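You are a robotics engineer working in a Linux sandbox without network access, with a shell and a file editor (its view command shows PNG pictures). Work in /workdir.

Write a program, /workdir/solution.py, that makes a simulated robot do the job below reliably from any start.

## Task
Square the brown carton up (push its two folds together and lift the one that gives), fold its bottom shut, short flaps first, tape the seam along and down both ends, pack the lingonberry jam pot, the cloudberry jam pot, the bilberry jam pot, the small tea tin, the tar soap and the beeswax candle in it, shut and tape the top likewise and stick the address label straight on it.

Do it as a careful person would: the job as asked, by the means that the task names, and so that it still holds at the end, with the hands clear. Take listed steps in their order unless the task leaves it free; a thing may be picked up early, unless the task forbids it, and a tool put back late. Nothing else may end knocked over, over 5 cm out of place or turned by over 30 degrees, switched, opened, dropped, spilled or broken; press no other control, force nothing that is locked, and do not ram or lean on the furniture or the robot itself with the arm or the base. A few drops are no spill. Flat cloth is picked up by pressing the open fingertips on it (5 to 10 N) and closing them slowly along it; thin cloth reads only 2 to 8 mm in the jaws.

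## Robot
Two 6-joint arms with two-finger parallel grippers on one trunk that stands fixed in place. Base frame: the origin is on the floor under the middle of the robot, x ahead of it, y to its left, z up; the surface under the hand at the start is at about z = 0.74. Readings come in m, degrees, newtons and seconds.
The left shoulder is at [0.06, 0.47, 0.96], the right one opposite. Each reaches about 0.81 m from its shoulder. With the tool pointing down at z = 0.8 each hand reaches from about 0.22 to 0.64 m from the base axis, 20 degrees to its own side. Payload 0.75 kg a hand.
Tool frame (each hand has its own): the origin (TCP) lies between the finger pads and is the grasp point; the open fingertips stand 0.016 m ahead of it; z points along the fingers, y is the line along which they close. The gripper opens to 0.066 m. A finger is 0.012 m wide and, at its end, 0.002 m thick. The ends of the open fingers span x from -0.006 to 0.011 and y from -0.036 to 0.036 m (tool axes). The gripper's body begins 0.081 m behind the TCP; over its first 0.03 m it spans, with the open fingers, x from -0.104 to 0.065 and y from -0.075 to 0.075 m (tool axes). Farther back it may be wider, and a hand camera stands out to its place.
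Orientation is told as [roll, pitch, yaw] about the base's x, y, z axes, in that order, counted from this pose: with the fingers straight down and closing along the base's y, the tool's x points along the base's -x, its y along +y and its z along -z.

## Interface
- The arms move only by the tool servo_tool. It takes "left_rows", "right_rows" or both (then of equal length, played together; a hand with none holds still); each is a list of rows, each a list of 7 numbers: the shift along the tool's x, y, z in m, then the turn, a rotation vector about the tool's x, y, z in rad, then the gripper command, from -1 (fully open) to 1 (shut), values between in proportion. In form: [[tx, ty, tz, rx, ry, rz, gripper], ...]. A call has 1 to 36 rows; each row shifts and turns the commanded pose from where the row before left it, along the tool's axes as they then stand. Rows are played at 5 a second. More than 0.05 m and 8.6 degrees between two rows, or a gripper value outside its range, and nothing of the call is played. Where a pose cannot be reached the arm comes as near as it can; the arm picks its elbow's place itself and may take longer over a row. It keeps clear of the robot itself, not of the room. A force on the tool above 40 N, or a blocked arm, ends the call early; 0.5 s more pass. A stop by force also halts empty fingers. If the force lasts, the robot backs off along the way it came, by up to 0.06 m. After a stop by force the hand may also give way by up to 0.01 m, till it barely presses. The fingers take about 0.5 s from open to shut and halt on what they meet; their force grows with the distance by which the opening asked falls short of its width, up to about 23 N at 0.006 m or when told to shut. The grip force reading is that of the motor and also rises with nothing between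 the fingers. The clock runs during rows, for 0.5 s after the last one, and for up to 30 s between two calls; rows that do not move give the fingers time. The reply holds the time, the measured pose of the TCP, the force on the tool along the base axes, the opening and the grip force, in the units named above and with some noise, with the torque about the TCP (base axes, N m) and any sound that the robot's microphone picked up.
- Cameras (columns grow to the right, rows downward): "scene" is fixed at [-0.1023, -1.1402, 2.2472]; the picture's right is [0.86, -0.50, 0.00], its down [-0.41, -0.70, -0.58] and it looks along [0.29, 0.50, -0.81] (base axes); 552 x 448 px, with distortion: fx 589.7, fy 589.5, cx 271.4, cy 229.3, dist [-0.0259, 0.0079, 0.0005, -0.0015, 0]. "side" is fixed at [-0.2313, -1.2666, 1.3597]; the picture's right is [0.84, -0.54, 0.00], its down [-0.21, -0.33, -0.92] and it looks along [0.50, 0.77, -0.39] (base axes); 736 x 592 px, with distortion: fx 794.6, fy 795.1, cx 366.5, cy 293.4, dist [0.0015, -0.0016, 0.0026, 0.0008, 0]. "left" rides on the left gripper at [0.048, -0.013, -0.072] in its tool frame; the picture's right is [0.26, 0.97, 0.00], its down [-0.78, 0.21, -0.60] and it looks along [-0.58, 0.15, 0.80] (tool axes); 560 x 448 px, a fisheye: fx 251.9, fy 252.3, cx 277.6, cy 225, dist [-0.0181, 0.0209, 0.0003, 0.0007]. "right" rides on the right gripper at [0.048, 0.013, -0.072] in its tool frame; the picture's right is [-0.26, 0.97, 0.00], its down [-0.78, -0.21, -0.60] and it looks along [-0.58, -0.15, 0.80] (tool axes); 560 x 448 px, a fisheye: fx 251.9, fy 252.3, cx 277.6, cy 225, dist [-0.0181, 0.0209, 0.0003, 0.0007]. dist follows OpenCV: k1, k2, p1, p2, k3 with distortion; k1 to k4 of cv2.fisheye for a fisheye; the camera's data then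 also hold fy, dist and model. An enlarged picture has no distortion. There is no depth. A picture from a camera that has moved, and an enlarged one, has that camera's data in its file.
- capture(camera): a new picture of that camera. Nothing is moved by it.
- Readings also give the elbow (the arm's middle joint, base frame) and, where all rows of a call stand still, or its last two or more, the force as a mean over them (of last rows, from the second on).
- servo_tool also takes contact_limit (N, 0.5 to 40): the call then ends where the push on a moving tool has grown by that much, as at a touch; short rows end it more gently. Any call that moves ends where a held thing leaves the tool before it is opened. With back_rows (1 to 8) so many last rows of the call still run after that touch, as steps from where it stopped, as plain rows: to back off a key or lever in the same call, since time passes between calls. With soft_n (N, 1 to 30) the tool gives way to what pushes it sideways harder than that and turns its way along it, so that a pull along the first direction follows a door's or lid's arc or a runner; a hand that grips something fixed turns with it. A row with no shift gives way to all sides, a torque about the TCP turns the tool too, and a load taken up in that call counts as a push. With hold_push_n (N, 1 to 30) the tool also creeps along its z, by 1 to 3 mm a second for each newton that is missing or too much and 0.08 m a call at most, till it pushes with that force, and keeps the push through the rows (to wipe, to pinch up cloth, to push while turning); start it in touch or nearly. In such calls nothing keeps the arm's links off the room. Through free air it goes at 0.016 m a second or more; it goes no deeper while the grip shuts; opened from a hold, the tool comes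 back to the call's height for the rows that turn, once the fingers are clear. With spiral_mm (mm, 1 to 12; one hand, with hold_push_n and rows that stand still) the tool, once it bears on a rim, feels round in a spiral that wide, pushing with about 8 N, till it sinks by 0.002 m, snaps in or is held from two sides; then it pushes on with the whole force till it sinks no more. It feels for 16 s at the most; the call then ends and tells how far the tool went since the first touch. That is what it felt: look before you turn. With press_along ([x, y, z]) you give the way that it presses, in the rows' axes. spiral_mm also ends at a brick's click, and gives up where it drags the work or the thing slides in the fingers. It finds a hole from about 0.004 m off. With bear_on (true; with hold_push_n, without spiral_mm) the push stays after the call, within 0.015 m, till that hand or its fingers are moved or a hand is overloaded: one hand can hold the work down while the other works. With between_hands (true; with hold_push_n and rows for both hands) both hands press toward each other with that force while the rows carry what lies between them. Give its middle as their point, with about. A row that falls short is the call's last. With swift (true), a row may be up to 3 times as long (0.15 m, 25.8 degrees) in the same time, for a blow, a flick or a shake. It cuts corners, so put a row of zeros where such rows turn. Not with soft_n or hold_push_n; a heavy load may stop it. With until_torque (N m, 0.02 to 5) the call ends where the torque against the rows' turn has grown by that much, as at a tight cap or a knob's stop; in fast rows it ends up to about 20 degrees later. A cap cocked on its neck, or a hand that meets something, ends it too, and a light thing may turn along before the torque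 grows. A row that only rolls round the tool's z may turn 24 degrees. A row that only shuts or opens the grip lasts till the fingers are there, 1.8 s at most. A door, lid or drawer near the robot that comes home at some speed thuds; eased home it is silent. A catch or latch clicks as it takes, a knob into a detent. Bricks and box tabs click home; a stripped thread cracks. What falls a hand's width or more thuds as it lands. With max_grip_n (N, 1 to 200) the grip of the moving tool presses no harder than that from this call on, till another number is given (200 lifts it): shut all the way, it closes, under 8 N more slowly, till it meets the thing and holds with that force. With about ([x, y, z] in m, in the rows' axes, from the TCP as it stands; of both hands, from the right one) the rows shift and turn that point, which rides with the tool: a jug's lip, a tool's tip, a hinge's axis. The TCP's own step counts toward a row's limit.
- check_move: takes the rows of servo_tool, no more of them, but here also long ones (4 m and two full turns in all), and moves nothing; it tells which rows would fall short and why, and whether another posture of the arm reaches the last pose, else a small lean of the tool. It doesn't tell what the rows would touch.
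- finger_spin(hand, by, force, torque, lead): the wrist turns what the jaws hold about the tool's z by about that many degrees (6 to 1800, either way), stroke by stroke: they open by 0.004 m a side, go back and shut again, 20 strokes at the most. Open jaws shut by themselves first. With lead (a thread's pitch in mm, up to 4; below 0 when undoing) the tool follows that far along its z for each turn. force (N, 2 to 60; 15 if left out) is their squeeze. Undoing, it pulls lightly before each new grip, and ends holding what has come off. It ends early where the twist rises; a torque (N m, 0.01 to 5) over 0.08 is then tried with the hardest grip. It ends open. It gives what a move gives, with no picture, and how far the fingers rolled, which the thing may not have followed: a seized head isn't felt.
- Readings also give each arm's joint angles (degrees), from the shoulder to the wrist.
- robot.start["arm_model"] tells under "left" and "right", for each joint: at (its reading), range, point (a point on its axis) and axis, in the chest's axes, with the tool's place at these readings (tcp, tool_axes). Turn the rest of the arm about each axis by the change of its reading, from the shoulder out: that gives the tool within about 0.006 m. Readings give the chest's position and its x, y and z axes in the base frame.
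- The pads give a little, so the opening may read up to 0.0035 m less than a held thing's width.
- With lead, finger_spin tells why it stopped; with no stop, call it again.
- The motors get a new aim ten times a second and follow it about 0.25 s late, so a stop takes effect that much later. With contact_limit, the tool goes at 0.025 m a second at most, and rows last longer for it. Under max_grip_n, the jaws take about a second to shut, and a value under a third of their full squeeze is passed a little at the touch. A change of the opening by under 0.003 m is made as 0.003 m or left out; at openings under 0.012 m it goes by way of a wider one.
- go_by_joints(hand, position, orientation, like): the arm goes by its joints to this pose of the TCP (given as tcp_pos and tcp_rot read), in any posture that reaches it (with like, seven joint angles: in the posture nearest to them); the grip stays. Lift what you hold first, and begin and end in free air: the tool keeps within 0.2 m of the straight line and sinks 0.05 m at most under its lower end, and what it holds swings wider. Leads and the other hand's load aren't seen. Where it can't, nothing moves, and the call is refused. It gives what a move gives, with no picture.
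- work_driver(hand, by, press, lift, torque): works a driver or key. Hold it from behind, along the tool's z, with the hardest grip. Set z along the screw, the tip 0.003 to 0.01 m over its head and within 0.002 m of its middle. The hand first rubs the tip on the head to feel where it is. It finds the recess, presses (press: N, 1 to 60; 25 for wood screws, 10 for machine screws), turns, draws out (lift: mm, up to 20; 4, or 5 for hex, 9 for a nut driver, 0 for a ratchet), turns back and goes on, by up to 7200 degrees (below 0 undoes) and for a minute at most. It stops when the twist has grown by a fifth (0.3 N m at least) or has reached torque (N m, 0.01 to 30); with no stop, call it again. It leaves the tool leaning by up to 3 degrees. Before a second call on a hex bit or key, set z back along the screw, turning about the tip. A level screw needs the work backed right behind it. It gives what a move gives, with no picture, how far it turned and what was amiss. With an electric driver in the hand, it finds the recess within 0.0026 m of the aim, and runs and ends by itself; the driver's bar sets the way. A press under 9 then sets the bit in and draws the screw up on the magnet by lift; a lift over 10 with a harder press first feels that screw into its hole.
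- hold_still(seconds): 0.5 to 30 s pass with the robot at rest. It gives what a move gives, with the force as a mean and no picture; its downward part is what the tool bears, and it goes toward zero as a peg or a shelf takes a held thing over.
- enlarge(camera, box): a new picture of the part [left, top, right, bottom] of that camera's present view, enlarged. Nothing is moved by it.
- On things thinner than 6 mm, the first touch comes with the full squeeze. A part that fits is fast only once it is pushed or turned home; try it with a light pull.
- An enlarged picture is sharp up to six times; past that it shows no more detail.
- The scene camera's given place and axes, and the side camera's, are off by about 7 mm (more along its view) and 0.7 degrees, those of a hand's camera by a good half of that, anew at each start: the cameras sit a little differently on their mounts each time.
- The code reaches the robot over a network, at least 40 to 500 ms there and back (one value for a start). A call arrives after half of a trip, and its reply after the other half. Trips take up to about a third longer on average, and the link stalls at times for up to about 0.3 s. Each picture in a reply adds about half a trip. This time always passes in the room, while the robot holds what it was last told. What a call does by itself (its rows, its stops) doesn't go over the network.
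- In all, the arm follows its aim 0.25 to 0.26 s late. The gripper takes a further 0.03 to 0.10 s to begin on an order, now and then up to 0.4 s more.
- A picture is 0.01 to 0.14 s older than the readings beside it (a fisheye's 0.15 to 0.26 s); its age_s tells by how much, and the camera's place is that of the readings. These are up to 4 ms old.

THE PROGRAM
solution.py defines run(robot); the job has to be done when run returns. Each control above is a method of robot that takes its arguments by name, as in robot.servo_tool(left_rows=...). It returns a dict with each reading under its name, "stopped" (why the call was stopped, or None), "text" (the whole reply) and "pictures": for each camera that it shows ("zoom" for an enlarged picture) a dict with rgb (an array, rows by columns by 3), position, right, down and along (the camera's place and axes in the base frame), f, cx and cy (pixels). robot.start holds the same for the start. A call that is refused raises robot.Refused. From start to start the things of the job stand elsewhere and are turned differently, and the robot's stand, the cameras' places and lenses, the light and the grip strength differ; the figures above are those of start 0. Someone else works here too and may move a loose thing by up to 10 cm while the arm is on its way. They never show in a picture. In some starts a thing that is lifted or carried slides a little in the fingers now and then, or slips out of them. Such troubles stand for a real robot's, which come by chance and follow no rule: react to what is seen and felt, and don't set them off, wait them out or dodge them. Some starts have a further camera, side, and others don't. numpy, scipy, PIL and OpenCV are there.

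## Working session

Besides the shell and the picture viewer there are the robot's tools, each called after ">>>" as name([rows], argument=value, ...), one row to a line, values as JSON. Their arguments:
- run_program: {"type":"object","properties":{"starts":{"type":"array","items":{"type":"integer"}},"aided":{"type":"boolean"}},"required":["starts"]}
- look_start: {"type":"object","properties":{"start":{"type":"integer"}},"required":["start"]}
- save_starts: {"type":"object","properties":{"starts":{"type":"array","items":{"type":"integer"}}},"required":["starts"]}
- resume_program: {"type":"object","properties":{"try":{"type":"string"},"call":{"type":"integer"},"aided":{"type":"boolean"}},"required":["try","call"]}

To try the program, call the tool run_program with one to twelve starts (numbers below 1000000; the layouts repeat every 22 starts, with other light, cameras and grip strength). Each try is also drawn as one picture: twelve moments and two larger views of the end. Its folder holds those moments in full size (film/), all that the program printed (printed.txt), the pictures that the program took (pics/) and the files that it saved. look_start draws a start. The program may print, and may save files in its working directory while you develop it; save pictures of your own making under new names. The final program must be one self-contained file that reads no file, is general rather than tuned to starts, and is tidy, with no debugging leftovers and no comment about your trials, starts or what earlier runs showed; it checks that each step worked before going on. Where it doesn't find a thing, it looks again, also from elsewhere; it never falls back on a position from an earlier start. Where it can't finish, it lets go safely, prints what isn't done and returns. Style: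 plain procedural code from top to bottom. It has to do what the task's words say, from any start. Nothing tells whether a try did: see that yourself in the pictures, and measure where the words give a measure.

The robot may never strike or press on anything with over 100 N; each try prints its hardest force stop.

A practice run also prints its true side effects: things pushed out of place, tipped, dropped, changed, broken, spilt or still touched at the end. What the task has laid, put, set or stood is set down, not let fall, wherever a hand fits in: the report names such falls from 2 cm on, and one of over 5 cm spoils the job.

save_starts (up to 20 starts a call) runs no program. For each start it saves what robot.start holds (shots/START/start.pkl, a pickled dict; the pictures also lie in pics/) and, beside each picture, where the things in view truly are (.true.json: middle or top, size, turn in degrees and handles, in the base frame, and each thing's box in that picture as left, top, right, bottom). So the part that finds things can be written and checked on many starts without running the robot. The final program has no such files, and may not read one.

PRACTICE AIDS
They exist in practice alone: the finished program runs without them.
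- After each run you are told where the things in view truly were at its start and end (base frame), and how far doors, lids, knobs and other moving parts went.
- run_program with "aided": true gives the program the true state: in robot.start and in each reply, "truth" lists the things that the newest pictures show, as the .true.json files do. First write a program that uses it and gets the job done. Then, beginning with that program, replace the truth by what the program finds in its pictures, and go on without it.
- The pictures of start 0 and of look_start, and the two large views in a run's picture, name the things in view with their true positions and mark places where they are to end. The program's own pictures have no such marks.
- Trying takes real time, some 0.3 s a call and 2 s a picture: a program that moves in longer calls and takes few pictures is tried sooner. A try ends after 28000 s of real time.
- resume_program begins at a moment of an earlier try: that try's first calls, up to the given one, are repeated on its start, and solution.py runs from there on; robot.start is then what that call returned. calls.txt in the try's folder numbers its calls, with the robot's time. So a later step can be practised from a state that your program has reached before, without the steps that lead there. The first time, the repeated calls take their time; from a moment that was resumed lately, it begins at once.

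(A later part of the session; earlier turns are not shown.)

>>> run_program(starts=[24,29,40,37,26,28,30,32,34,35], aided=true)

```text
start 24: the program ran to its end; ended at 291 s after 148 calls; force stops 0; side effects: none; picture: runs/093_start24/film.png
truly, at the start (base frame, m): brown carton middle [0.341, -0.328, 0.742], turned -5.0 degrees; lingonberry jam pot middle [0.535, -0.13, 0.771], turned -99.0 degrees; brown carton inside top [0.338, -0.37, 0.818], turned -5.0 degrees; cloudberry jam pot middle [0.344, -0.113, 0.771], turned -146.0 degrees; bilberry jam pot middle [0.382, -0.026, 0.771], turned -110.0 degrees; small tea tin middle [0.3, 0.042, 0.774], turned 50.0 degrees; tar soap middle [0.398, 0.158, 0.753], turned 53.0 degrees; beeswax candle middle [0.415, 0.076, 0.769], turned -7.0 degrees; address label middle [0.51, -0.021, 0.815], turned -89.0 degrees; brown carton left bottom flap middle [0.304, -0.407, 0.748], turned to 0.0 degrees (shut 90.0, open 0.0); brown carton left wall middle [0.311, -0.325, 0.748], turned to 2.0 degrees (shut 90.0, open 0.0); brown carton front bottom flap middle [0.334, -0.414, 0.742], turned to 0.0 degrees (shut 90.0, open 0.0); label feeder middle [0.536, -0.021, 0.777], turned -89.0 degrees; brown carton left top flap middle [0.318, -0.243, 0.748], turned to 0.0 degrees (shut 90.0, open 0.0); brown carton front top flap middle [0.348, -0.242, 0.742], turned to 0.0 degrees (shut 90.0, open 0.0); brown carton back bottom flap middle [0.483, -0.426, 0.751], turned to 0.0 degrees (shut 90.0, open 0.0)
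truly, at the end (base frame, m): brown carton middle [0.373, -0.168, 0.742], turned -27.0 degrees; lingonberry jam pot middle [0.51, -0.777, 0.771], turned -128.0 degrees; brown carton inside top [0.354, -0.206, 0.819], turned -27.0 degrees; cloudberry jam pot middle [0.312, -0.755, 0.771], turned -176.0 degrees; bilberry jam pot middle [0.411, -0.724, 0.771], turned -95.0 degrees; small tea tin middle [0.55, -0.689, 0.774], turned 80.0 degrees; tar soap middle [0.412, 0.226, 0.753], turned 47.0 degrees; beeswax candle middle [0.493, 0.114, 0.769], turned 8.0 degrees; address label middle [0.51, -0.021, 0.815], turned -89.0 degrees; red tape gun middle [0.414, -0.603, 0.769], turned 14.0 degrees; brown carton back bottom flap middle [0.468, -0.313, 0.751], turned to 0.0 degrees (shut 90.0, open 0.0); brown carton right bottom flap middle [0.497, -0.323, 0.744], turned to -0.0 degrees (shut 90.0, open 0.0); brown carton front bottom flap middle [0.334, -0.245, 0.742], turned to -0.0 degrees (shut 90.0, open 0.0); brown carton left bottom flap middle [0.309, -0.228, 0.748], turned to 0.4 degrees (shut 90.0, open 0.0); brown carton back wall middle [0.507, -0.236, 0.751], turned to 178.0 degrees (shut 90.0, open 0.0); brown carton left wall middle [0.346, -0.155, 0.748], turned to 2.0 degrees (shut 90.0, open 0.0)
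truly, parts that move: brown carton left bottom flap turns from 90 (shut) to 0 (open) degrees: 0 at the start, 0 to 0.4 on the way, 0.4 at the end; brown carton left wall turns from 90 (shut) to 0 (open) degrees: 2 at the start, 2 to 2 on the way, 2 at the end; brown carton front bottom flap turns from 90 (shut) to 0 (open) degrees: 0 at the start, 0 to 0 on the way, -0 at the end; brown carton left top flap turns from 90 (shut) to 0 (open) degrees: 0 at the start, 0 to 0.1 on the way, 0.1 at the end; brown carton front top flap turns from 90 (shut) to 0 (open) degrees: 0 at the start, 0 to 0 on the way, 0 at the end; brown carton back bottom flap turns from 90 (shut) to 0 (open) degrees: 0 at the start, 0 to 0 on the way, 0 at the end; brown carton right bottom flap turns from 90 (shut) to 0 (open) degrees: -0 at the start, -0 to -0 on the way, -0 at the end; brown carton back wall turns from 90 (shut) to 0 (open) degrees: 178 at the start, 178 to 178 on the way, 178 at the end
GAVE UP square_up the carton could not be brought within reach

start 29: the program ran to its end; ended at 1532 s after 747 calls; force stops 0; side effects: none; picture: runs/093_start29/film.png
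truly, at the start (base frame, m): brown carton middle [0.395, -0.415, 0.742], turned -92.0 degrees; lingonberry jam pot middle [0.465, -0.197, 0.771], turned 5.0 degrees; brown carton inside top [0.353, -0.414, 0.818], turned -92.0 degrees; cloudberry jam pot middle [0.6, -0.277, 0.771], turned -68.0 degrees; bilberry jam pot middle [0.453, 0.089, 0.771], turned -16.0 degrees; small tea tin middle [0.267, -0.016, 0.774], turned 75.0 degrees; tar soap middle [0.348, -0.15, 0.753], turned 77.0 degrees; beeswax candle middle [0.365, -0.012, 0.769], turned -91.0 degrees; address label middle [0.582, -0.067, 0.815], turned -108.0 degrees; brown carton left bottom flap middle [0.314, -0.382, 0.748], turned to 0.0 degrees (shut 90.0, open 0.0); brown carton front bottom flap middle [0.308, -0.412, 0.742], turned to 0.0 degrees (shut 90.0, open 0.0); brown carton left wall middle [0.396, -0.385, 0.748], turned to 2.0 degrees (shut 90.0, open 0.0); brown carton back bottom flap middle [0.302, -0.562, 0.751], turned to 0.0 degrees (shut 90.0, open 0.0); brown carton left top flap middle [0.478, -0.389, 0.748], turned to 0.0 degrees (shut 90.0, open 0.0); brown carton back wall middle [0.388, -0.565, 0.751], turned to 178.0 degrees (shut 90.0, open 0.0); brown carton front top flap middle [0.481, -0.419, 0.742], turned to 0.0 degrees (shut 90.0, open 0.0)
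truly, at the end (base frame, m): brown carton middle [0.385, -0.188, 0.79], turned 0.0 degrees; lingonberry jam pot middle [0.453, -0.298, 0.779], turned -55.0 degrees; brown carton inside top [0.386, -0.265, 0.748], turned 0.0 degrees; cloudberry jam pot middle [0.315, -0.297, 0.779], turned 169.0 degrees; bilberry jam pot middle [0.453, -0.231, 0.779], turned 40.0 degrees; small tea tin middle [0.313, -0.23, 0.781], turned 76.0 degrees; tar soap middle [0.386, -0.232, 0.756], turned 90.0 degrees; beeswax candle middle [0.385, -0.301, 0.772], turned 120.0 degrees; address label middle [0.385, -0.265, 0.84], turned -91.0 degrees; brown carton back top flap middle [0.392, -0.304, 0.838], turned to 90.3 degrees (shut 90.0, open 0.0); brown carton back wall middle [0.393, -0.342, 0.79], turned to 92.5 degrees (shut 90.0, open 0.0); brown carton left top flap middle [0.32, -0.264, 0.834], turned to 90.0 degrees (shut 90.0, open 0.0); brown carton right top flap middle [0.458, -0.266, 0.834], turned to 90.0 degrees (shut 90.0, open 0.0); brown carton front top flap middle [0.385, -0.226, 0.838], turned to 90.3 degrees (shut 90.0, open 0.0); brown carton left wall middle [0.282, -0.266, 0.79], turned to 87.5 degrees (shut 90.0, open 0.0); brown carton back bottom flap middle [0.392, -0.304, 0.742], turned to 90.0 degrees (shut 90.0, open 0.0)
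truly, parts that move: brown carton left bottom flap turns from 90 (shut) to 0 (open) degrees: 0 at the start, 0 to 107.4 on the way, 89.7 at the end; brown carton front bottom flap turns from 90 (shut) to 0 (open) degrees: 0 at the start, -1.4 to 90.3 on the way, 90 at the end; brown carton left wall turns from 90 (shut) to 0 (open) degrees: 2 at the start, 2 to 101.8 on the way, 87.5 at the end; brown carton back bottom flap turns from 90 (shut) to 0 (open) degrees: 0 at the start, -4.9 to 90.3 on the way, 90 at the end; brown carton left top flap turns from 90 (shut) to 0 (open) degrees: 0 at the start, 0 to 107 on the way, 90 at the end; brown carton back wall turns from 90 (shut) to 0 (open) degrees: 178 at the start, 45 to 178 on the way, 92.5 at the end; brown carton front top flap turns from 90 (shut) to 0 (open) degrees: 0 at the start, -6.7 to 90.3 on the way, 90.3 at the end; brown carton right wall turns from 90 (shut) to 0 (open) degrees: 2 at the start, 2 to 135 on the way, 87.5 at the end

start 40: the program ran to its end; ended at 434 s after 223 calls; force stops 1, the hardest at 40 N; side effects: none; picture: runs/093_start40/film.png
truly, at the start (base frame, m): brown carton middle [0.5, -0.125, 0.742], turned -90.0 degrees; lingonberry jam pot middle [0.42, 0.288, 0.771], turned 4.0 degrees; brown carton inside top [0.458, -0.125, 0.818], turned -90.0 degrees; cloudberry jam pot middle [0.563, 0.017, 0.771], turned -25.0 degrees; bilberry jam pot middle [0.456, 0.163, 0.771], turned 16.0 degrees; small tea tin middle [0.453, 0.034, 0.774], turned 106.0 degrees; tar soap middle [0.547, 0.107, 0.753], turned 64.0 degrees; beeswax candle middle [0.331, 0.109, 0.769], turned 136.0 degrees; address label middle [0.655, 0.13, 0.815], turned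 -90.0 degrees; brown carton left bottom flap middle [0.418, -0.095, 0.748], turned to 0.0 degrees (shut 90.0, open 0.0); brown carton front bottom flap middle [0.414, -0.125, 0.742], turned to 0.0 degrees (shut 90.0, open 0.0); brown carton left wall middle [0.5, -0.095, 0.748], turned to 2.0 degrees (shut 90.0, open 0.0); brown carton back bottom flap middle [0.414, -0.275, 0.751], turned to 0.0 degrees (shut 90.0, open 0.0); brown carton right bottom flap middle [0.417, -0.305, 0.744], turned to -0.0 degrees (shut 90.0, open 0.0); brown carton back wall middle [0.5, -0.275, 0.751], turned to 178.0 degrees (shut 90.0, open 0.0); brown carton left top flap middle [0.582, -0.095, 0.748], turned to 0.0 degrees (shut 90.0, open 0.0)
truly, at the end (base frame, m): brown carton middle [0.447, 0.078, 0.742], turned -91.0 degrees; lingonberry jam pot middle [0.42, 0.288, 0.771], turned 4.0 degrees; brown carton inside top [0.405, 0.078, 0.818], turned -91.0 degrees; cloudberry jam pot middle [0.352, -0.689, 0.771], turned -40.0 degrees; bilberry jam pot middle [0.539, 0.236, 0.771], turned 76.0 degrees; small tea tin middle [0.547, -0.661, 0.774], turned 91.0 degrees; tar soap middle [0.506, 0.352, 0.753], turned 35.0 degrees; beeswax candle middle [0.448, -0.663, 0.769], turned 136.0 degrees; address label middle [0.655, 0.13, 0.815], turned -90.0 degrees; brown carton left bottom flap middle [0.365, 0.124, 0.79], turned to 0.0 degrees (shut 90.0, open 0.0); brown carton left wall middle [0.448, 0.124, 0.79], turned to 36.6 degrees (shut 90.0, open 0.0); red tape gun middle [0.524, -0.536, 0.769], turned 10.0 degrees; brown carton left top flap middle [0.53, 0.122, 0.79], turned to 0.4 degrees (shut 90.0, open 0.0); brown carton front bottom flap middle [0.361, 0.079, 0.742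], turned to 1.0 degrees (shut 90.0, open 0.0); brown carton back bottom flap middle [0.36, -0.042, 0.835], turned to 0.5 degrees (shut 90.0, open 0.0); brown carton back wall middle [0.446, -0.043, 0.835], turned to 143.4 degrees (shut 90.0, open 0.0)
truly, parts that move: brown carton left bottom flap turns from 90 (shut) to 0 (open) degrees: 0 at the start, 0 to 0 on the way, 0 at the end; brown carton front bottom flap turns from 90 (shut) to 0 (open) degrees: 0 at the start, 0 to 1 on the way, 1 at the end; brown carton left wall turns from 90 (shut) to 0 (open) degrees: 2 at the start, 2 to 97.8 on the way, 36.6 at the end; brown carton back bottom flap turns from 90 (shut) to 0 (open) degrees: 0 at the start, 0 to 0.5 on the way, 0.5 at the end; brown carton right bottom flap turns from 90 (shut) to 0 (open) degrees: -0 at the start, -0.1 to -0 on the way, -0.1 at the end; brown carton back wall turns from 90 (shut) to 0 (open) degrees: 178 at the start, 82.2 to 178 on the way, 143.4 at the end; brown carton left top flap turns from 90 (shut) to 0 (open) degrees: 0 at the start, 0 to 0.4 on the way, 0.4 at the end; brown carton right wall turns from 90 (shut) to 0 (open) degrees: 2 at the start, 2 to 97.8 on the way, 36.6 at the end
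GAVE UP square_up lost sight of the carton

start 37: the program ran to its end; ended at 1781 s after 859 calls; force stops 0; side effects: none; picture: runs/093_start37/film.png
truly, at the start (base frame, m): brown carton middle [0.46, -0.398, 0.742], turned -76.0 degrees; lingonberry jam pot middle [0.336, 0.102, 0.771], turned -24.0 degrees; brown carton inside top [0.42, -0.408, 0.818], turned -76.0 degrees; cloudberry jam pot middle [0.353, -0.197, 0.771], turned 112.0 degrees; bilberry jam pot middle [0.471, -0.103, 0.771], turned 125.0 degrees; small tea tin middle [0.298, -0.278, 0.774], turned 174.0 degrees; tar soap middle [0.531, 0.018, 0.753], turned -58.0 degrees; beeswax candle middle [0.339, -0.004, 0.769], turned -132.0 degrees; address label middle [0.65, -0.12, 0.815], turned -102.0 degrees; brown carton left bottom flap middle [0.373, -0.388, 0.748], turned to 0.0 degrees (shut 90.0, open 0.0); brown carton front bottom flap middle [0.377, -0.418, 0.742], turned to 0.0 degrees (shut 90.0, open 0.0); brown carton left wall middle [0.453, -0.369, 0.748], turned to 2.0 degrees (shut 90.0, open 0.0); label feeder middle [0.675, -0.126, 0.777], turned -102.0 degrees; brown carton back bottom flap middle [0.412, -0.564, 0.751], turned to 0.0 degrees (shut 90.0, open 0.0); brown carton left top flap middle [0.533, -0.349, 0.748], turned to 0.0 degrees (shut 90.0, open 0.0); brown carton front top flap middle [0.544, -0.378, 0.742], turned to 0.0 degrees (shut 90.0, open 0.0)
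truly, at the end (base frame, m): brown carton middle [0.392, -0.192, 0.79], turned 1.0 degrees; lingonberry jam pot middle [0.459, -0.3, 0.771], turned -178.0 degrees; brown carton inside top [0.393, -0.268, 0.748], turned 1.0 degrees; cloudberry jam pot middle [0.326, -0.301, 0.779], turned 127.0 degrees; bilberry jam pot middle [0.462, -0.239, 0.779], turned 45.0 degrees; small tea tin middle [0.317, -0.234, 0.781], turned 6.0 degrees; tar soap middle [0.39, -0.236, 0.756], turned -90.0 degrees; beeswax candle middle [0.397, -0.3, 0.772], turned -72.0 degrees; address label middle [0.394, -0.269, 0.84], turned -89.0 degrees; brown carton back top flap middle [0.4, -0.307, 0.838], turned to 90.3 degrees (shut 90.0, open 0.0); brown carton back wall middle [0.4, -0.345, 0.79], turned to 92.5 degrees (shut 90.0, open 0.0); brown carton left top flap middle [0.327, -0.268, 0.834], turned to 90.0 degrees (shut 90.0, open 0.0); brown carton right top flap middle [0.465, -0.269, 0.834], turned to 90.0 degrees (shut 90.0, open 0.0); brown carton front top flap middle [0.392, -0.23, 0.838], turned to 90.3 degrees (shut 90.0, open 0.0); brown carton left wall middle [0.289, -0.27, 0.79], turned to 87.5 degrees (shut 90.0, open 0.0); brown carton back bottom flap middle [0.4, -0.307, 0.742], turned to 90.0 degrees (shut 90.0, open 0.0)
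truly, parts that move: brown carton left bottom flap turns from 90 (shut) to 0 (open) degrees: 0 at the start, 0 to 105.5 on the way, 89.7 at the end; brown carton front bottom flap turns from 90 (shut) to 0 (open) degrees: 0 at the start, -1 to 90.3 on the way, 90 at the end; brown carton left wall turns from 90 (shut) to 0 (open) degrees: 2 at the start, 2 to 102 on the way, 87.5 at the end; brown carton back bottom flap turns from 90 (shut) to 0 (open) degrees: 0 at the start, -5.6 to 90.3 on the way, 90 at the end; brown carton left top flap turns from 90 (shut) to 0 (open) degrees: 0 at the start, 0 to 107.8 on the way, 90 at the end; brown carton front top flap turns from 90 (shut) to 0 (open) degrees: 0 at the start, -8 to 90.3 on the way, 90.3 at the end; brown carton right bottom flap turns from 90 (shut) to 0 (open) degrees: -0 at the start, -0 to 108.9 on the way, 89.7 at the end; brown carton back wall turns from 90 (shut) to 0 (open) degrees: 178 at the start, 45 to 178 on the way, 92.5 at the end

start 26: the program ran to its end; ended at 1382 s after 586 calls; force stops 3, the hardest at 41 N; side effects: parcel cloudberry broken; picture: runs/093_start26/film.png
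truly, at the start (base frame, m): brown carton middle [0.429, -0.24, 0.742], turned -86.0 degrees; lingonberry jam pot middle [0.429, 0.048, 0.771], turned 14.0 degrees; brown carton inside top [0.387, -0.243, 0.818], turned -86.0 degrees; cloudberry jam pot middle [0.343, 0.161, 0.771], turned -66.0 degrees; bilberry jam pot middle [0.479, 0.16, 0.771], turned 138.0 degrees; small tea tin middle [0.445, 0.278, 0.774], turned 19.0 degrees; tar soap middle [0.314, 0.086, 0.753], turned -7.0 degrees; beeswax candle middle [0.415, -0.06, 0.769], turned -37.0 degrees; address label middle [0.545, 0.032, 0.815], turned -110.0 degrees; label feeder middle [0.57, 0.023, 0.777], turned -110.0 degrees; brown carton left bottom flap middle [0.345, -0.215, 0.748], turned to 0.0 degrees (shut 90.0, open 0.0); brown carton front bottom flap middle [0.343, -0.245, 0.742], turned to 0.0 degrees (shut 90.0, open 0.0); brown carton left wall middle [0.427, -0.21, 0.748], turned to 2.0 degrees (shut 90.0, open 0.0); brown carton left top flap middle [0.509, -0.205, 0.748], turned to 0.0 degrees (shut 90.0, open 0.0); brown carton front top flap middle [0.515, -0.234, 0.742], turned to 0.0 degrees (shut 90.0, open 0.0); brown carton back bottom flap middle [0.353, -0.395, 0.751], turned to 0.0 degrees (shut 90.0, open 0.0)
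truly, at the end (base frame, m): brown carton middle [0.373, -0.171, 0.79], turned -1.0 degrees; lingonberry jam pot middle [0.438, -0.286, 0.779], turned 45.0 degrees; brown carton inside top [0.371, -0.248, 0.748], turned -1.0 degrees; cloudberry jam pot middle [3.09, -4.981, -60.006], turned -19.0 degrees; bilberry jam pot middle [0.534, 0.179, 0.771], turned 122.0 degrees; small tea tin middle [0.445, 0.278, 0.774], turned 19.0 degrees; tar soap middle [0.292, -0.732, 0.753], turned 54.0 degrees; beeswax candle middle [0.578, -0.718, 0.769], turned -68.0 degrees; address label middle [0.545, 0.032, 0.815], turned -110.0 degrees; brown carton back top flap middle [0.376, -0.324, 0.876], turned to 0.6 degrees (shut 90.0, open 0.0); brown carton back wall middle [0.376, -0.325, 0.79], turned to 92.5 degrees (shut 90.0, open 0.0); brown carton left top flap middle [0.268, -0.245, 0.872], turned to 0.2 degrees (shut 90.0, open 0.0); brown carton right top flap middle [0.481, -0.25, 0.872], turned to -0.0 degrees (shut 90.0, open 0.0); brown carton front top flap middle [0.373, -0.171, 0.876], turned to -0.0 degrees (shut 90.0, open 0.0); red tape gun middle [0.487, -0.608, 0.769], turned 4.0 degrees; brown carton left wall middle [0.268, -0.245, 0.79], turned to 87.5 degrees (shut 90.0, open 0.0)
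truly, parts that move: brown carton left bottom flap turns from 90 (shut) to 0 (open) degrees: 0 at the start, 0 to 108.8 on the way, 89.7 at the end; brown carton front bottom flap turns from 90 (shut) to 0 (open) degrees: 0 at the start, -0.9 to 90.3 on the way, 90 at the end; brown carton left wall turns from 90 (shut) to 0 (open) degrees: 2 at the start, 2 to 91 on the way, 87.5 at the end; brown carton left top flap turns from 90 (shut) to 0 (open) degrees: 0 at the start, 0 to 0.3 on the way, 0.2 at the end; brown carton front top flap turns from 90 (shut) to 0 (open) degrees: 0 at the start, -2.1 to 0.8 on the way, -0 at the end; brown carton back bottom flap turns from 90 (shut) to 0 (open) degrees: 0 at the start, -3.7 to 90.3 on the way, 90 at the end; brown carton right bottom flap turns from 90 (shut) to 0 (open) degrees: -0 at the start, -0.1 to 111.7 on the way, 89.7 at the end; brown carton back wall turns from 90 (shut) to 0 (open) degrees: 178 at the start, 45 to 178 on the way, 92.5 at the end
GAVE UP pack not found: cloudberry jam pot

start 28: the program ran to its end; ended at 1740 s after 785 calls; force stops 11, the hardest at 47 N; side effects: none; picture: runs/093_start28/film.png
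truly, at the start (base frame, m): brown carton middle [0.454, -0.194, 0.742], turned -81.0 degrees; lingonberry jam pot middle [0.519, 0.018, 0.771], turned 106.0 degrees; brown carton inside top [0.412, -0.201, 0.818], turned -81.0 degrees; cloudberry jam pot middle [0.662, 0.246, 0.771], turned 95.0 degrees; bilberry jam pot middle [0.448, 0.33, 0.771], turned 3.0 degrees; small tea tin middle [0.493, 0.252, 0.774], turned -31.0 degrees; tar soap middle [0.501, 0.158, 0.753], turned 158.0 degrees; beeswax candle middle [0.319, 0.101, 0.769], turned 174.0 degrees; address label middle [0.601, 0.139, 0.815], turned -101.0 degrees; brown carton left bottom flap middle [0.367, -0.177, 0.748], turned to 0.0 degrees (shut 90.0, open 0.0); brown carton front bottom flap middle [0.368, -0.208, 0.742], turned to 0.0 degrees (shut 90.0, open 0.0); brown carton left wall middle [0.449, -0.165, 0.748], turned to 2.0 degrees (shut 90.0, open 0.0); label feeder middle [0.627, 0.134, 0.777], turned -101.0 degrees; brown carton left top flap middle [0.53, -0.152, 0.748], turned to 0.0 degrees (shut 90.0, open 0.0); brown carton back bottom flap middle [0.392, -0.356, 0.751], turned to 0.0 degrees (shut 90.0, open 0.0); brown carton front top flap middle [0.539, -0.181, 0.742], turned to 0.0 degrees (shut 90.0, open 0.0)
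truly, at the end (base frame, m): brown carton middle [0.458, -0.017, 0.79], turned 4.0 degrees; lingonberry jam pot middle [0.537, -0.12, 0.779], turned 79.0 degrees; brown carton inside top [0.464, -0.094, 0.748], turned 4.0 degrees; cloudberry jam pot middle [0.399, -0.13, 0.779], turned -38.0 degrees; bilberry jam pot middle [0.532, -0.056, 0.779], turned 66.0 degrees; small tea tin middle [0.389, -0.065, 0.781], turned 48.0 degrees; tar soap middle [0.464, -0.059, 0.756], turned -85.0 degrees; beeswax candle middle [0.467, -0.124, 0.772], turned 179.0 degrees; address label middle [0.601, 0.139, 0.815], turned -101.0 degrees; red tape gun middle [0.52, -0.526, 0.769], turned 13.0 degrees; brown carton back top flap middle [0.475, -0.169, 0.876], turned to 1.4 degrees (shut 90.0, open 0.0); brown carton front top flap middle [0.459, -0.026, 0.875], turned to 13.6 degrees (shut 90.0, open 0.0); brown carton back wall middle [0.475, -0.17, 0.79], turned to 92.3 degrees (shut 90.0, open 0.0); label feeder middle [0.627, 0.134, 0.777], turned -101.0 degrees; brown carton left top flap middle [0.398, -0.097, 0.836], turned to 87.3 degrees (shut 90.0, open 0.0)
truly, parts that move: brown carton left bottom flap turns from 90 (shut) to 0 (open) degrees: 0 at the start, 0 to 107.1 on the way, 89.7 at the end; brown carton front bottom flap turns from 90 (shut) to 0 (open) degrees: 0 at the start, -1.5 to 90.3 on the way, 90 at the end; brown carton left wall turns from 90 (shut) to 0 (open) degrees: 2 at the start, 2 to 103.9 on the way, 87.7 at the end; brown carton left top flap turns from 90 (shut) to 0 (open) degrees: 0 at the start, 0 to 107 on the way, 87.3 at the end; brown carton back bottom flap turns from 90 (shut) to 0 (open) degrees: 0 at the start, -5.4 to 90.3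 on the way, 90 at the end; brown carton front top flap turns from 90 (shut) to 0 (open) degrees: 0 at the start, -7.1 to 30.4 on the way, 13.6 at the end; brown carton right bottom flap turns from 90 (shut) to 0 (open) degrees: -0 at the start, -0 to 109.9 on the way, 89.7 at the end; brown carton right wall turns from 90 (shut) to 0 (open) degrees: 2 at the start, 2 to 135 on the way, 87.6 at the end
GAVE UP shut_top the flaps could not be shut

start 30: the program ran to its end; ended at 1490 s after 701 calls; force stops 0; side effects: none; picture: runs/093_start30/film.png
truly, at the start (base frame, m): lingonberry jam pot middle [0.513, 0.073, 0.771], turned -123.0 degrees; brown carton inside top [0.443, -0.351, 0.818], turned -88.0 degrees; cloudberry jam pot middle [0.487, -0.115, 0.771], turned 52.0 degrees; bilberry jam pot middle [0.356, 0.177, 0.771], turned 168.0 degrees; small tea tin middle [0.507, -0.029, 0.774], turned -132.0 degrees; tar soap middle [0.381, 0.001, 0.753], turned 27.0 degrees; beeswax candle middle [0.397, -0.099, 0.769], turned -47.0 degrees; address label middle [0.605, -0.02, 0.815], turned -90.0 degrees; brown carton left bottom flap middle [0.401, -0.322, 0.748], turned to 0.0 degrees (shut 90.0, open 0.0); brown carton front bottom flap middle [0.399, -0.353, 0.742], turned to 0.0 degrees (shut 90.0, open 0.0); brown carton left wall middle [0.484, -0.319, 0.748], turned to 2.0 degrees (shut 90.0, open 0.0); brown carton back bottom flap middle [0.404, -0.502, 0.751], turned to 0.0 degrees (shut 90.0, open 0.0); brown carton right bottom flap middle [0.41, -0.532, 0.744], turned to -0.0 degrees (shut 90.0, open 0.0); brown carton left top flap middle [0.566, -0.316, 0.748], turned to 0.0 degrees (shut 90.0, open 0.0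); brown carton back wall middle [0.491, -0.499, 0.751], turned to 178.0 degrees (shut 90.0, open 0.0); brown carton front top flap middle [0.571, -0.346, 0.742], turned to 0.0 degrees (shut 90.0, open 0.0)
truly, at the end (base frame, m): brown carton middle [0.38, -0.11, 0.79], turned -45.0 degrees; lingonberry jam pot middle [0.352, -0.234, 0.779], turned 76.0 degrees; brown carton inside top [0.326, -0.165, 0.748], turned -45.0 degrees; cloudberry jam pot middle [0.255, -0.142, 0.779], turned 35.0 degrees; small tea tin middle [0.297, -0.087, 0.781], turned 70.0 degrees; tar soap middle [0.346, -0.149, 0.756], turned -134.0 degrees; beeswax candle middle [0.307, -0.189, 0.772], turned 28.0 degrees; address label middle [0.605, -0.02, 0.815], turned -90.0 degrees; brown carton back top flap middle [0.294, -0.206, 0.867], turned to 41.8 degrees (shut 90.0, open 0.0); brown carton right top flap middle [0.376, -0.217, 0.835], turned to 88.5 degrees (shut 90.0, open 0.0); brown carton right wall middle [0.404, -0.242, 0.79], turned to 87.5 degrees (shut 90.0, open 0.0); brown carton back wall middle [0.276, -0.224, 0.79], turned to 92.5 degrees (shut 90.0, open 0.0); brown carton front top flap middle [0.358, -0.132, 0.861], turned to 52.8 degrees (shut 90.0, open 0.0); brown carton right bottom flap middle [0.376, -0.217, 0.745], turned to 89.7 degrees (shut 90.0, open 0.0); brown carton back bottom flap middle [0.303, -0.197, 0.742], turned to 90.0 degrees (shut 90.0, open 0.0); red tape gun middle [0.534, -0.733, 0.769], turned 35.0 degrees
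truly, parts that move: brown carton left bottom flap turns from 90 (shut) to 0 (open) degrees: 0 at the start, 0 to 104.9 on the way, 89.7 at the end; brown carton front bottom flap turns from 90 (shut) to 0 (open) degrees: 0 at the start, -1.4 to 90.3 on the way, 90 at the end; brown carton left wall turns from 90 (shut) to 0 (open) degrees: 2 at the start, 2 to 101.1 on the way, 87.5 at the end; brown carton back bottom flap turns from 90 (shut) to 0 (open) degrees: 0 at the start, -4.7 to 90.3 on the way, 90 at the end; brown carton right bottom flap turns from 90 (shut) to 0 (open) degrees: -0 at the start, -0 to 108.3 on the way, 89.7 at the end; brown carton left top flap turns from 90 (shut) to 0 (open) degrees: 0 at the start, 0 to 108 on the way, 88.7 at the end; brown carton back wall turns from 90 (shut) to 0 (open) degrees: 178 at the start, 45 to 178 on the way, 92.5 at the end; brown carton front top flap turns from 90 (shut) to 0 (open) degrees: 0 at the start, -7.9 to 90.3 on the way, 52.8 at the end
GAVE UP tape_seam the tape does not take on the seam

start 32: the program ran to its end; ended at 1737 s after 819 calls; force stops 0; side effects: none; picture: runs/093_start32/film.png
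truly, at the start (base frame, m): brown carton middle [0.468, -0.327, 0.742], turned -92.0 degrees; lingonberry jam pot middle [0.441, -0.063, 0.771], turned 91.0 degrees; brown carton inside top [0.426, -0.326, 0.818], turned -92.0 degrees; cloudberry jam pot middle [0.511, -0.127, 0.771], turned -101.0 degrees; bilberry jam pot middle [0.44, 0.072, 0.771], turned 144.0 degrees; small tea tin middle [0.35, -0.033, 0.774], turned 145.0 degrees; tar soap middle [0.348, -0.129, 0.753], turned -102.0 degrees; beeswax candle middle [0.351, 0.092, 0.769], turned -152.0 degrees; address label middle [0.618, -0.112, 0.815], turned -84.0 degrees; brown carton left bottom flap middle [0.387, -0.294, 0.748], turned to 0.0 degrees (shut 90.0, open 0.0); brown carton front bottom flap middle [0.382, -0.324, 0.742], turned to 0.0 degrees (shut 90.0, open 0.0); brown carton back bottom flap middle [0.377, -0.474, 0.751], turned to 0.0 degrees (shut 90.0, open 0.0); brown carton left wall middle [0.469, -0.297, 0.748], turned to 2.0 degrees (shut 90.0, open 0.0); brown carton right bottom flap middle [0.38, -0.504, 0.744], turned to -0.0 degrees (shut 90.0, open 0.0); brown carton back wall middle [0.464, -0.477, 0.751], turned to 178.0 degrees (shut 90.0, open 0.0); brown carton right wall middle [0.463, -0.507, 0.744], turned to 2.0 degrees (shut 90.0, open 0.0)
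truly, at the end (base frame, m): brown carton middle [0.367, -0.191, 0.79], turned 0.0 degrees; lingonberry jam pot middle [0.432, -0.3, 0.779], turned 58.0 degrees; brown carton inside top [0.367, -0.268, 0.748], turned 0.0 degrees; cloudberry jam pot middle [0.297, -0.299, 0.779], turned -99.0 degrees; bilberry jam pot middle [0.435, -0.235, 0.779], turned -158.0 degrees; small tea tin middle [0.288, -0.231, 0.781], turned -35.0 degrees; tar soap middle [0.366, -0.243, 0.756], turned 91.0 degrees; beeswax candle middle [0.37, -0.308, 0.765], turned 1.0 degrees; address label middle [0.377, -0.269, 0.84], turned -88.0 degrees; brown carton back top flap middle [0.374, -0.306, 0.838], turned to 90.3 degrees (shut 90.0, open 0.0); brown carton back wall middle [0.374, -0.345, 0.79], turned to 92.5 degrees (shut 90.0, open 0.0); brown carton left top flap middle [0.302, -0.267, 0.834], turned to 90.0 degrees (shut 90.0, open 0.0); brown carton right top flap middle [0.439, -0.269, 0.834], turned to 90.0 degrees (shut 90.0, open 0.0); brown carton front top flap middle [0.367, -0.229, 0.838], turned to 90.2 degrees (shut 90.0, open 0.0); brown carton left wall middle [0.264, -0.269, 0.79], turned to 87.5 degrees (shut 90.0, open 0.0); brown carton back bottom flap middle [0.374, -0.306, 0.742], turned to 90.0 degrees (shut 90.0, open 0.0)
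truly, parts that move: brown carton left bottom flap turns from 90 (shut) to 0 (open) degrees: 0 at the start, 0 to 106.5 on the way, 89.7 at the end; brown carton front bottom flap turns from 90 (shut) to 0 (open) degrees: 0 at the start, 0 to 90.3 on the way, 90 at the end; brown carton back bottom flap turns from 90 (shut) to 0 (open) degrees: 0 at the start, -7.5 to 90.3 on the way, 90 at the end; brown carton left wall turns from 90 (shut) to 0 (open) degrees: 2 at the start, 2 to 102.7 on the way, 87.5 at the end; brown carton right bottom flap turns from 90 (shut) to 0 (open) degrees: -0 at the start, -0 to 111.4 on the way, 89.7 at the end; brown carton back wall turns from 90 (shut) to 0 (open) degrees: 178 at the start, 45 to 178 on the way, 92.5 at the end; brown carton right wall turns from 90 (shut) to 0 (open) degrees: 2 at the start, 2 to 135 on the way, 87.5 at the end; brown carton back top flap turns from 90 (shut) to 0 (open) degrees: 0 at the start, -6.1 to 90.3 on the way, 90.3 at the end

start 34: the program did not end by itself; ended at 35 s after 29 calls; force stops 0; side effects: none; picture: runs/093_start34/film.png
truly, at the start (base frame, m): lingonberry jam pot middle [0.539, 0.046, 0.771], turned 123.0 degrees; brown carton inside top [0.456, -0.126, 0.818], turned -109.0 degrees; cloudberry jam pot middle [0.525, 0.288, 0.771], turned 69.0 degrees; bilberry jam pot middle [0.454, 0.052, 0.771], turned -130.0 degrees; small tea tin middle [0.648, 0.26, 0.774], turned -132.0 degrees; tar soap middle [0.534, 0.144, 0.753], turned 32.0 degrees; beeswax candle middle [0.381, 0.239, 0.769], turned 56.0 degrees; address label middle [0.655, 0.13, 0.815], turned -90.0 degrees; brown carton front bottom flap middle [0.415, -0.112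, 0.742], turned to 0.0 degrees (shut 90.0, open 0.0); brown carton left bottom flap middle [0.428, -0.085, 0.748], turned to 0.0 degrees (shut 90.0, open 0.0); brown carton back bottom flap middle [0.365, -0.253, 0.751], turned to 0.0 degrees (shut 90.0, open 0.0); brown carton right bottom flap middle [0.359, -0.283, 0.744], turned to -0.0 degrees (shut 90.0, open 0.0); brown carton left wall middle [0.506, -0.112, 0.748], turned to 2.0 degrees (shut 90.0, open 0.0); brown carton back wall middle [0.447, -0.282, 0.751], turned to 178.0 degrees (shut 90.0, open 0.0); brown carton right wall middle [0.437, -0.31, 0.744], turned to 2.0 degrees (shut 90.0, open 0.0); brown carton left top flap middle [0.584, -0.139, 0.748], turned to 0.0 degrees (shut 90.0, open 0.0)
truly, at the end (base frame, m): brown carton middle [0.496, -0.14, 0.742], turned -109.0 degrees; lingonberry jam pot middle [0.539, 0.046, 0.771], turned 123.0 degrees; brown carton inside top [0.456, -0.126, 0.818], turned -109.0 degrees; cloudberry jam pot middle [0.525, 0.288, 0.771], turned 69.0 degrees; bilberry jam pot middle [0.454, 0.052, 0.771], turned -130.0 degrees; small tea tin middle [0.648, 0.26, 0.774], turned -132.0 degrees; tar soap middle [0.534, 0.144, 0.753], turned 32.0 degrees; beeswax candle middle [0.381, 0.239, 0.769], turned 56.0 degrees; address label middle [0.655, 0.13, 0.815], turned -90.0 degrees; brown carton right wall middle [0.437, -0.31, 0.744], turned to 2.0 degrees (shut 90.0, open 0.0); red tape gun middle [0.541, -0.554, 0.769], turned 34.0 degrees; brown carton right bottom flap middle [0.359, -0.283, 0.744], turned to -0.0 degrees (shut 90.0, open 0.0); brown carton back wall middle [0.447, -0.282, 0.751], turned to 178.0 degrees (shut 90.0, open 0.0); brown carton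 right top flap middle [0.515, -0.337, 0.744], turned to -0.0 degrees (shut 90.0, open 0.0); brown carton back bottom flap middle [0.365, -0.253, 0.751], turned to 0.0 degrees (shut 90.0, open 0.0); brown carton back top flap middle [0.529, -0.31, 0.751], turned to 0.0 degrees (shut 90.0, open 0.0)
truly, parts that move: brown carton front bottom flap turns from 90 (shut) to 0 (open) degrees: 0 at the start, 0 to 0 on the way, 0 at the end; brown carton left bottom flap turns from 90 (shut) to 0 (open) degrees: 0 at the start, 0 to 0 on the way, 0 at the end; brown carton back bottom flap turns from 90 (shut) to 0 (open) degrees: 0 at the start, 0 to 0 on the way, 0 at the end; brown carton right bottom flap turns from 90 (shut) to 0 (open) degrees: -0 at the start, -0 to -0 on the way, -0 at the end; brown carton left wall turns from 90 (shut) to 0 (open) degrees: 2 at the start, 2 to 2 on the way, 2 at the end; brown carton back wall turns from 90 (shut) to 0 (open) degrees: 178 at the start, 178 to 178 on the way, 178 at the end; brown carton right wall turns from 90 (shut) to 0 (open) degrees: 2 at the start, 2 to 2 on the way, 2 at the end; brown carton left top flap turns from 90 (shut) to 0 (open) degrees: 0 at the start, 0 to 0 on the way, 0 at the end

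start 35: the program did not end by itself; ended at 31 s after 29 calls; force stops 0; side effects: none; picture: runs/093_start35/film.png
truly, at the start (base frame, m): brown carton middle [0.45, -0.375, 0.742], turned -90.0 degrees; lingonberry jam pot middle [0.498, -0.055, 0.771], turned 158.0 degrees; brown carton inside top [0.408, -0.375, 0.818], turned -90.0 degrees; cloudberry jam pot middle [0.388, 0.056, 0.771], turned -103.0 degrees; bilberry jam pot middle [0.495, 0.042, 0.771], turned -72.0 degrees; small tea tin middle [0.546, -0.231, 0.774], turned -142.0 degrees; tar soap middle [0.39, -0.226, 0.753], turned 114.0 degrees; beeswax candle middle [0.315, 0.055, 0.769], turned 166.0 degrees; address label middle [0.605, -0.12, 0.815], turned -90.0 degrees; brown carton left bottom flap middle [0.368, -0.345, 0.748], turned to 0.0 degrees (shut 90.0, open 0.0); brown carton front bottom flap middle [0.364, -0.375, 0.742], turned to 0.0 degrees (shut 90.0, open 0.0); brown carton back bottom flap middle [0.364, -0.525, 0.751], turned to 0.0 degrees (shut 90.0, open 0.0); brown carton left wall middle [0.45, -0.345, 0.748], turned to 2.0 degrees (shut 90.0, open 0.0); brown carton right bottom flap middle [0.368, -0.555, 0.744], turned to -0.0 degrees (shut 90.0, open 0.0); brown carton back wall middle [0.45, -0.525, 0.751], turned to 178.0 degrees (shut 90.0, open 0.0); brown carton right wall middle [0.45, -0.555, 0.744], turned to 2.0 degrees (shut 90.0, open 0.0)
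truly, at the end (base frame, m): brown carton middle [0.45, -0.375, 0.742], turned -90.0 degrees; lingonberry jam pot middle [0.498, -0.055, 0.771], turned 158.0 degrees; brown carton inside top [0.408, -0.375, 0.818], turned -90.0 degrees; cloudberry jam pot middle [0.388, 0.056, 0.771], turned -103.0 degrees; bilberry jam pot middle [0.495, 0.042, 0.771], turned -72.0 degrees; small tea tin middle [0.546, -0.231, 0.774], turned -142.0 degrees; tar soap middle [0.39, -0.226, 0.753], turned 114.0 degrees; beeswax candle middle [0.315, 0.055, 0.769], turned 166.0 degrees; address label middle [0.605, -0.12, 0.815], turned -90.0 degrees; brown carton back bottom flap middle [0.364, -0.525, 0.751], turned to 0.0 degrees (shut 90.0, open 0.0); brown carton back wall middle [0.45, -0.525, 0.751], turned to 178.0 degrees (shut 90.0, open 0.0); brown carton right bottom flap middle [0.368, -0.555, 0.744], turned to -0.0 degrees (shut 90.0, open 0.0); brown carton front bottom flap middle [0.364, -0.375, 0.742], turned to 0.0 degrees (shut 90.0, open 0.0); brown carton left bottom flap middle [0.368, -0.345, 0.748], turned to 0.0 degrees (shut 90.0, open 0.0); brown carton right wall middle [0.45, -0.555, 0.744], turned to 2.0 degrees (shut 90.0, open 0.0); brown carton left wall middle [0.45, -0.345, 0.748], turned to 2.0 degrees (shut 90.0, open 0.0)
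truly, parts that move: brown carton left bottom flap turns from 90 (shut) to 0 (open) degrees: 0 at the start, 0 to 0 on the way, 0 at the end; brown carton front bottom flap turns from 90 (shut) to 0 (open) degrees: 0 at the start, 0 to 0 on the way, 0 at the end; brown carton back bottom flap turns from 90 (shut) to 0 (open) degrees: 0 at the start, 0 to 0 on the way, 0 at the end; brown carton left wall turns from 90 (shut) to 0 (open) degrees: 2 at the start, 2 to 2 on the way, 2 at the end; brown carton right bottom flap turns from 90 (shut) to 0 (open) degrees: -0 at the start, -0 to -0 on the way, -0 at the end; brown carton back wall turns from 90 (shut) to 0 (open) degrees: 178 at the start, 178 to 178 on the way, 178 at the end; brown carton right wall turns from 90 (shut) to 0 (open) degrees: 2 at the start, 2 to 2 on the way, 2 at the end; brown carton back top flap turns from 90 (shut) to 0 (open) degrees: 0 at the start, 0 to 0 on the way, 0 at the end
```

```bash
cd /workdir; for s in 34 35; do ls runs/093_start$s | head -50 | tr '\n' ' '; echo; cat runs/093_start$s/printed.txt | tail -5; tail -4 runs/093_start$s/log.txt | cut -c1-200; tail -3 runs/093_start$s/calls.txt | cut -c1-200; done; for s in 24 29 40 37 26 28 30 32 34 35; do echo -n "$s: "; grep -E "==== +(survey|end)" runs/093_start$s/log.txt | awk '{printf "%s ", $NF}'; echo; done; df -h /workdir | tail -1; du -sh runs
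```

```text
calls.txt film film.png log.txt p003_survey_left.json p003_survey_left.png p005_survey_left.json p005_survey_left.png p007_survey_left.json p007_survey_left.png p009_survey_left.json p009_survey_left.png p011_survey_left.json p011_survey_left.png p014_survey_right.json p014_survey_right.png p016_survey_right.json p016_survey_right.png p018_survey_right.json p018_survey_right.png p020_survey_right.json p020_survey_right.png p022_survey_right.json p022_survey_right.png p024_survey_right.json p024_survey_right.png p026_survey_right.json p026_survey_right.png p028_survey_right.json p028_survey_right.png pics printed.txt solution.py 
[23] t28 T look_round:832 r p [ 0.418 -0.272  1.042] e [-2 -3 -8] [-1  1  0] b [0 0 0] F [-7 -5 -4] gap 66 j [ 34   0  95 -11  71  36]
[25] t29 T look_round:832 r p [ 0.3   -0.172  1.044] e [ 0 -2 -6] [-1  0  0] b [0 0 0] F [-5 -8 -5] gap 66 j [51  5 87  0 89 51]
[27] t32 T look_round:832 r p [ 0.421 -0.25   1.039] e [  1   0 -11] [-1  2  0] b [0 0 0] F [11  4  2] gap 66 j [ 18   1  99  33  67 -72]
[29] t35 T park:1092 r p [ 0.363 -0.469  1.054] e [ 3  1 -6] [0 1 0] b [0 0 0] F [9 0 3] gap 66 j [  0 -10 102   0  88   0]
27 32.5 s go_by_joints
28 32.8 s capture
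29 34.9 s go_by_joints
calls.txt film film.png log.txt p003_survey_left.json p003_survey_left.png p005_survey_left.json p005_survey_left.png p007_survey_left.json p007_survey_left.png p009_survey_left.json p009_survey_left.png p011_survey_left.json p011_survey_left.png p014_survey_right.json p014_survey_right.png p016_survey_right.json p016_survey_right.png p018_survey_right.json p018_survey_right.png p020_survey_right.json p020_survey_right.png p022_survey_right.json p022_survey_right.png p024_survey_right.json p024_survey_right.png p026_survey_right.json p026_survey_right.png p028_survey_right.json p028_survey_right.png pics printed.txt solution.py 
[23] t25 T look_round:832 r p [ 0.418 -0.272  1.043] e [-2 -2 -7] [-1  1  0] b [0 0 0] F [-6 -5 -5] gap 66 j [ 34   0  95 -11  71  36]
[25] t26 T look_round:832 r p [ 0.299 -0.172  1.044] e [-1 -2 -6] [-1  0  0] b [0 0 0] F [-6 -7 -5] gap 66 j [51  5 87  0 89 51]
[27] t29 T look_round:832 r p [ 0.421 -0.25   1.039] e [  1   0 -11] [-1  2  0] b [0 0 0] F [10  3  2] gap 66 j [ 18   2  99  33  68 -72]
[29] t31 T park:1092 r p [ 0.362 -0.469  1.054] e [ 3  1 -6] [0 1 0] b [0 0 0] F [10  0  2] gap 66 j [  0 -10 102   0  88   0]
27 29.0 s go_by_joints
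28 29.1 s capture
29 31.1 s go_by_joints
24: 06:14:06 06:24:05 
29: 06:13:39 06:49:01 
40: 06:13:40 06:25:08 
37: 06:13:19 06:53:52 
26: 06:13:18 06:46:00 
28: 06:14:05 06:51:30 
30: 06:13:42 06:47:56 
32: 06:13:41 06:49:56 
34: 06:13:15 
35: 06:13:18 
/dev/vda        252G  8.8G   73G  11% /
6.8G	runs
```

```bash
cd /workdir; free -m; dmesg 2>/dev/null | grep -i -E "oom|killed" | tail -5 | cut -c1-220; cat /sys/fs/cgroup/memory.max /sys/fs/cgroup/memory.events 2>/dev/null; cat dev/sv.py; /usr/bin/time -v python3 dev/sv.py 093_start34 2>&1 | grep -E -v "^\s+(Page|Swaps|File|Socket|Signals|Vol|Invol|Major|Minor|Aver|Exit|Percent|System|Command)" | cut -c1-250
```

```text
               total        used        free      shared  buff/cache   available
Mem:            3984         307        3748          13         103        3676
Swap:              0           0           0
# offline survey of runs
exec(open('/workdir/dev/off.py').read())
log=lambda *a: print(' '.join('%2.0f'%(100*v) for v in a[1].values()),end=' ')
for run in sys.argv[1:]:
    fresh(); fs=pics(run,'survey')[:13]; V=[vload(f) for f in fs]; T=truth_near(fs[0]); print(run,read_survey(V),report(T),S['table'].round(3),flush=True)
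    pickle.dump({k:v for k,v in S.items() if k!='now'},open(f'/workdir/dev/SV_{run}.pk','wb'))
    pickle.dump({k:S[k] for k in('goods','gun','label','sheet','carton','table')},open('/workdir/dev/scene_%d.pk'%(int(run.split('start')[1])%22),'wb'))
bash: line 955: /usr/bin/time: No such file or directory
```

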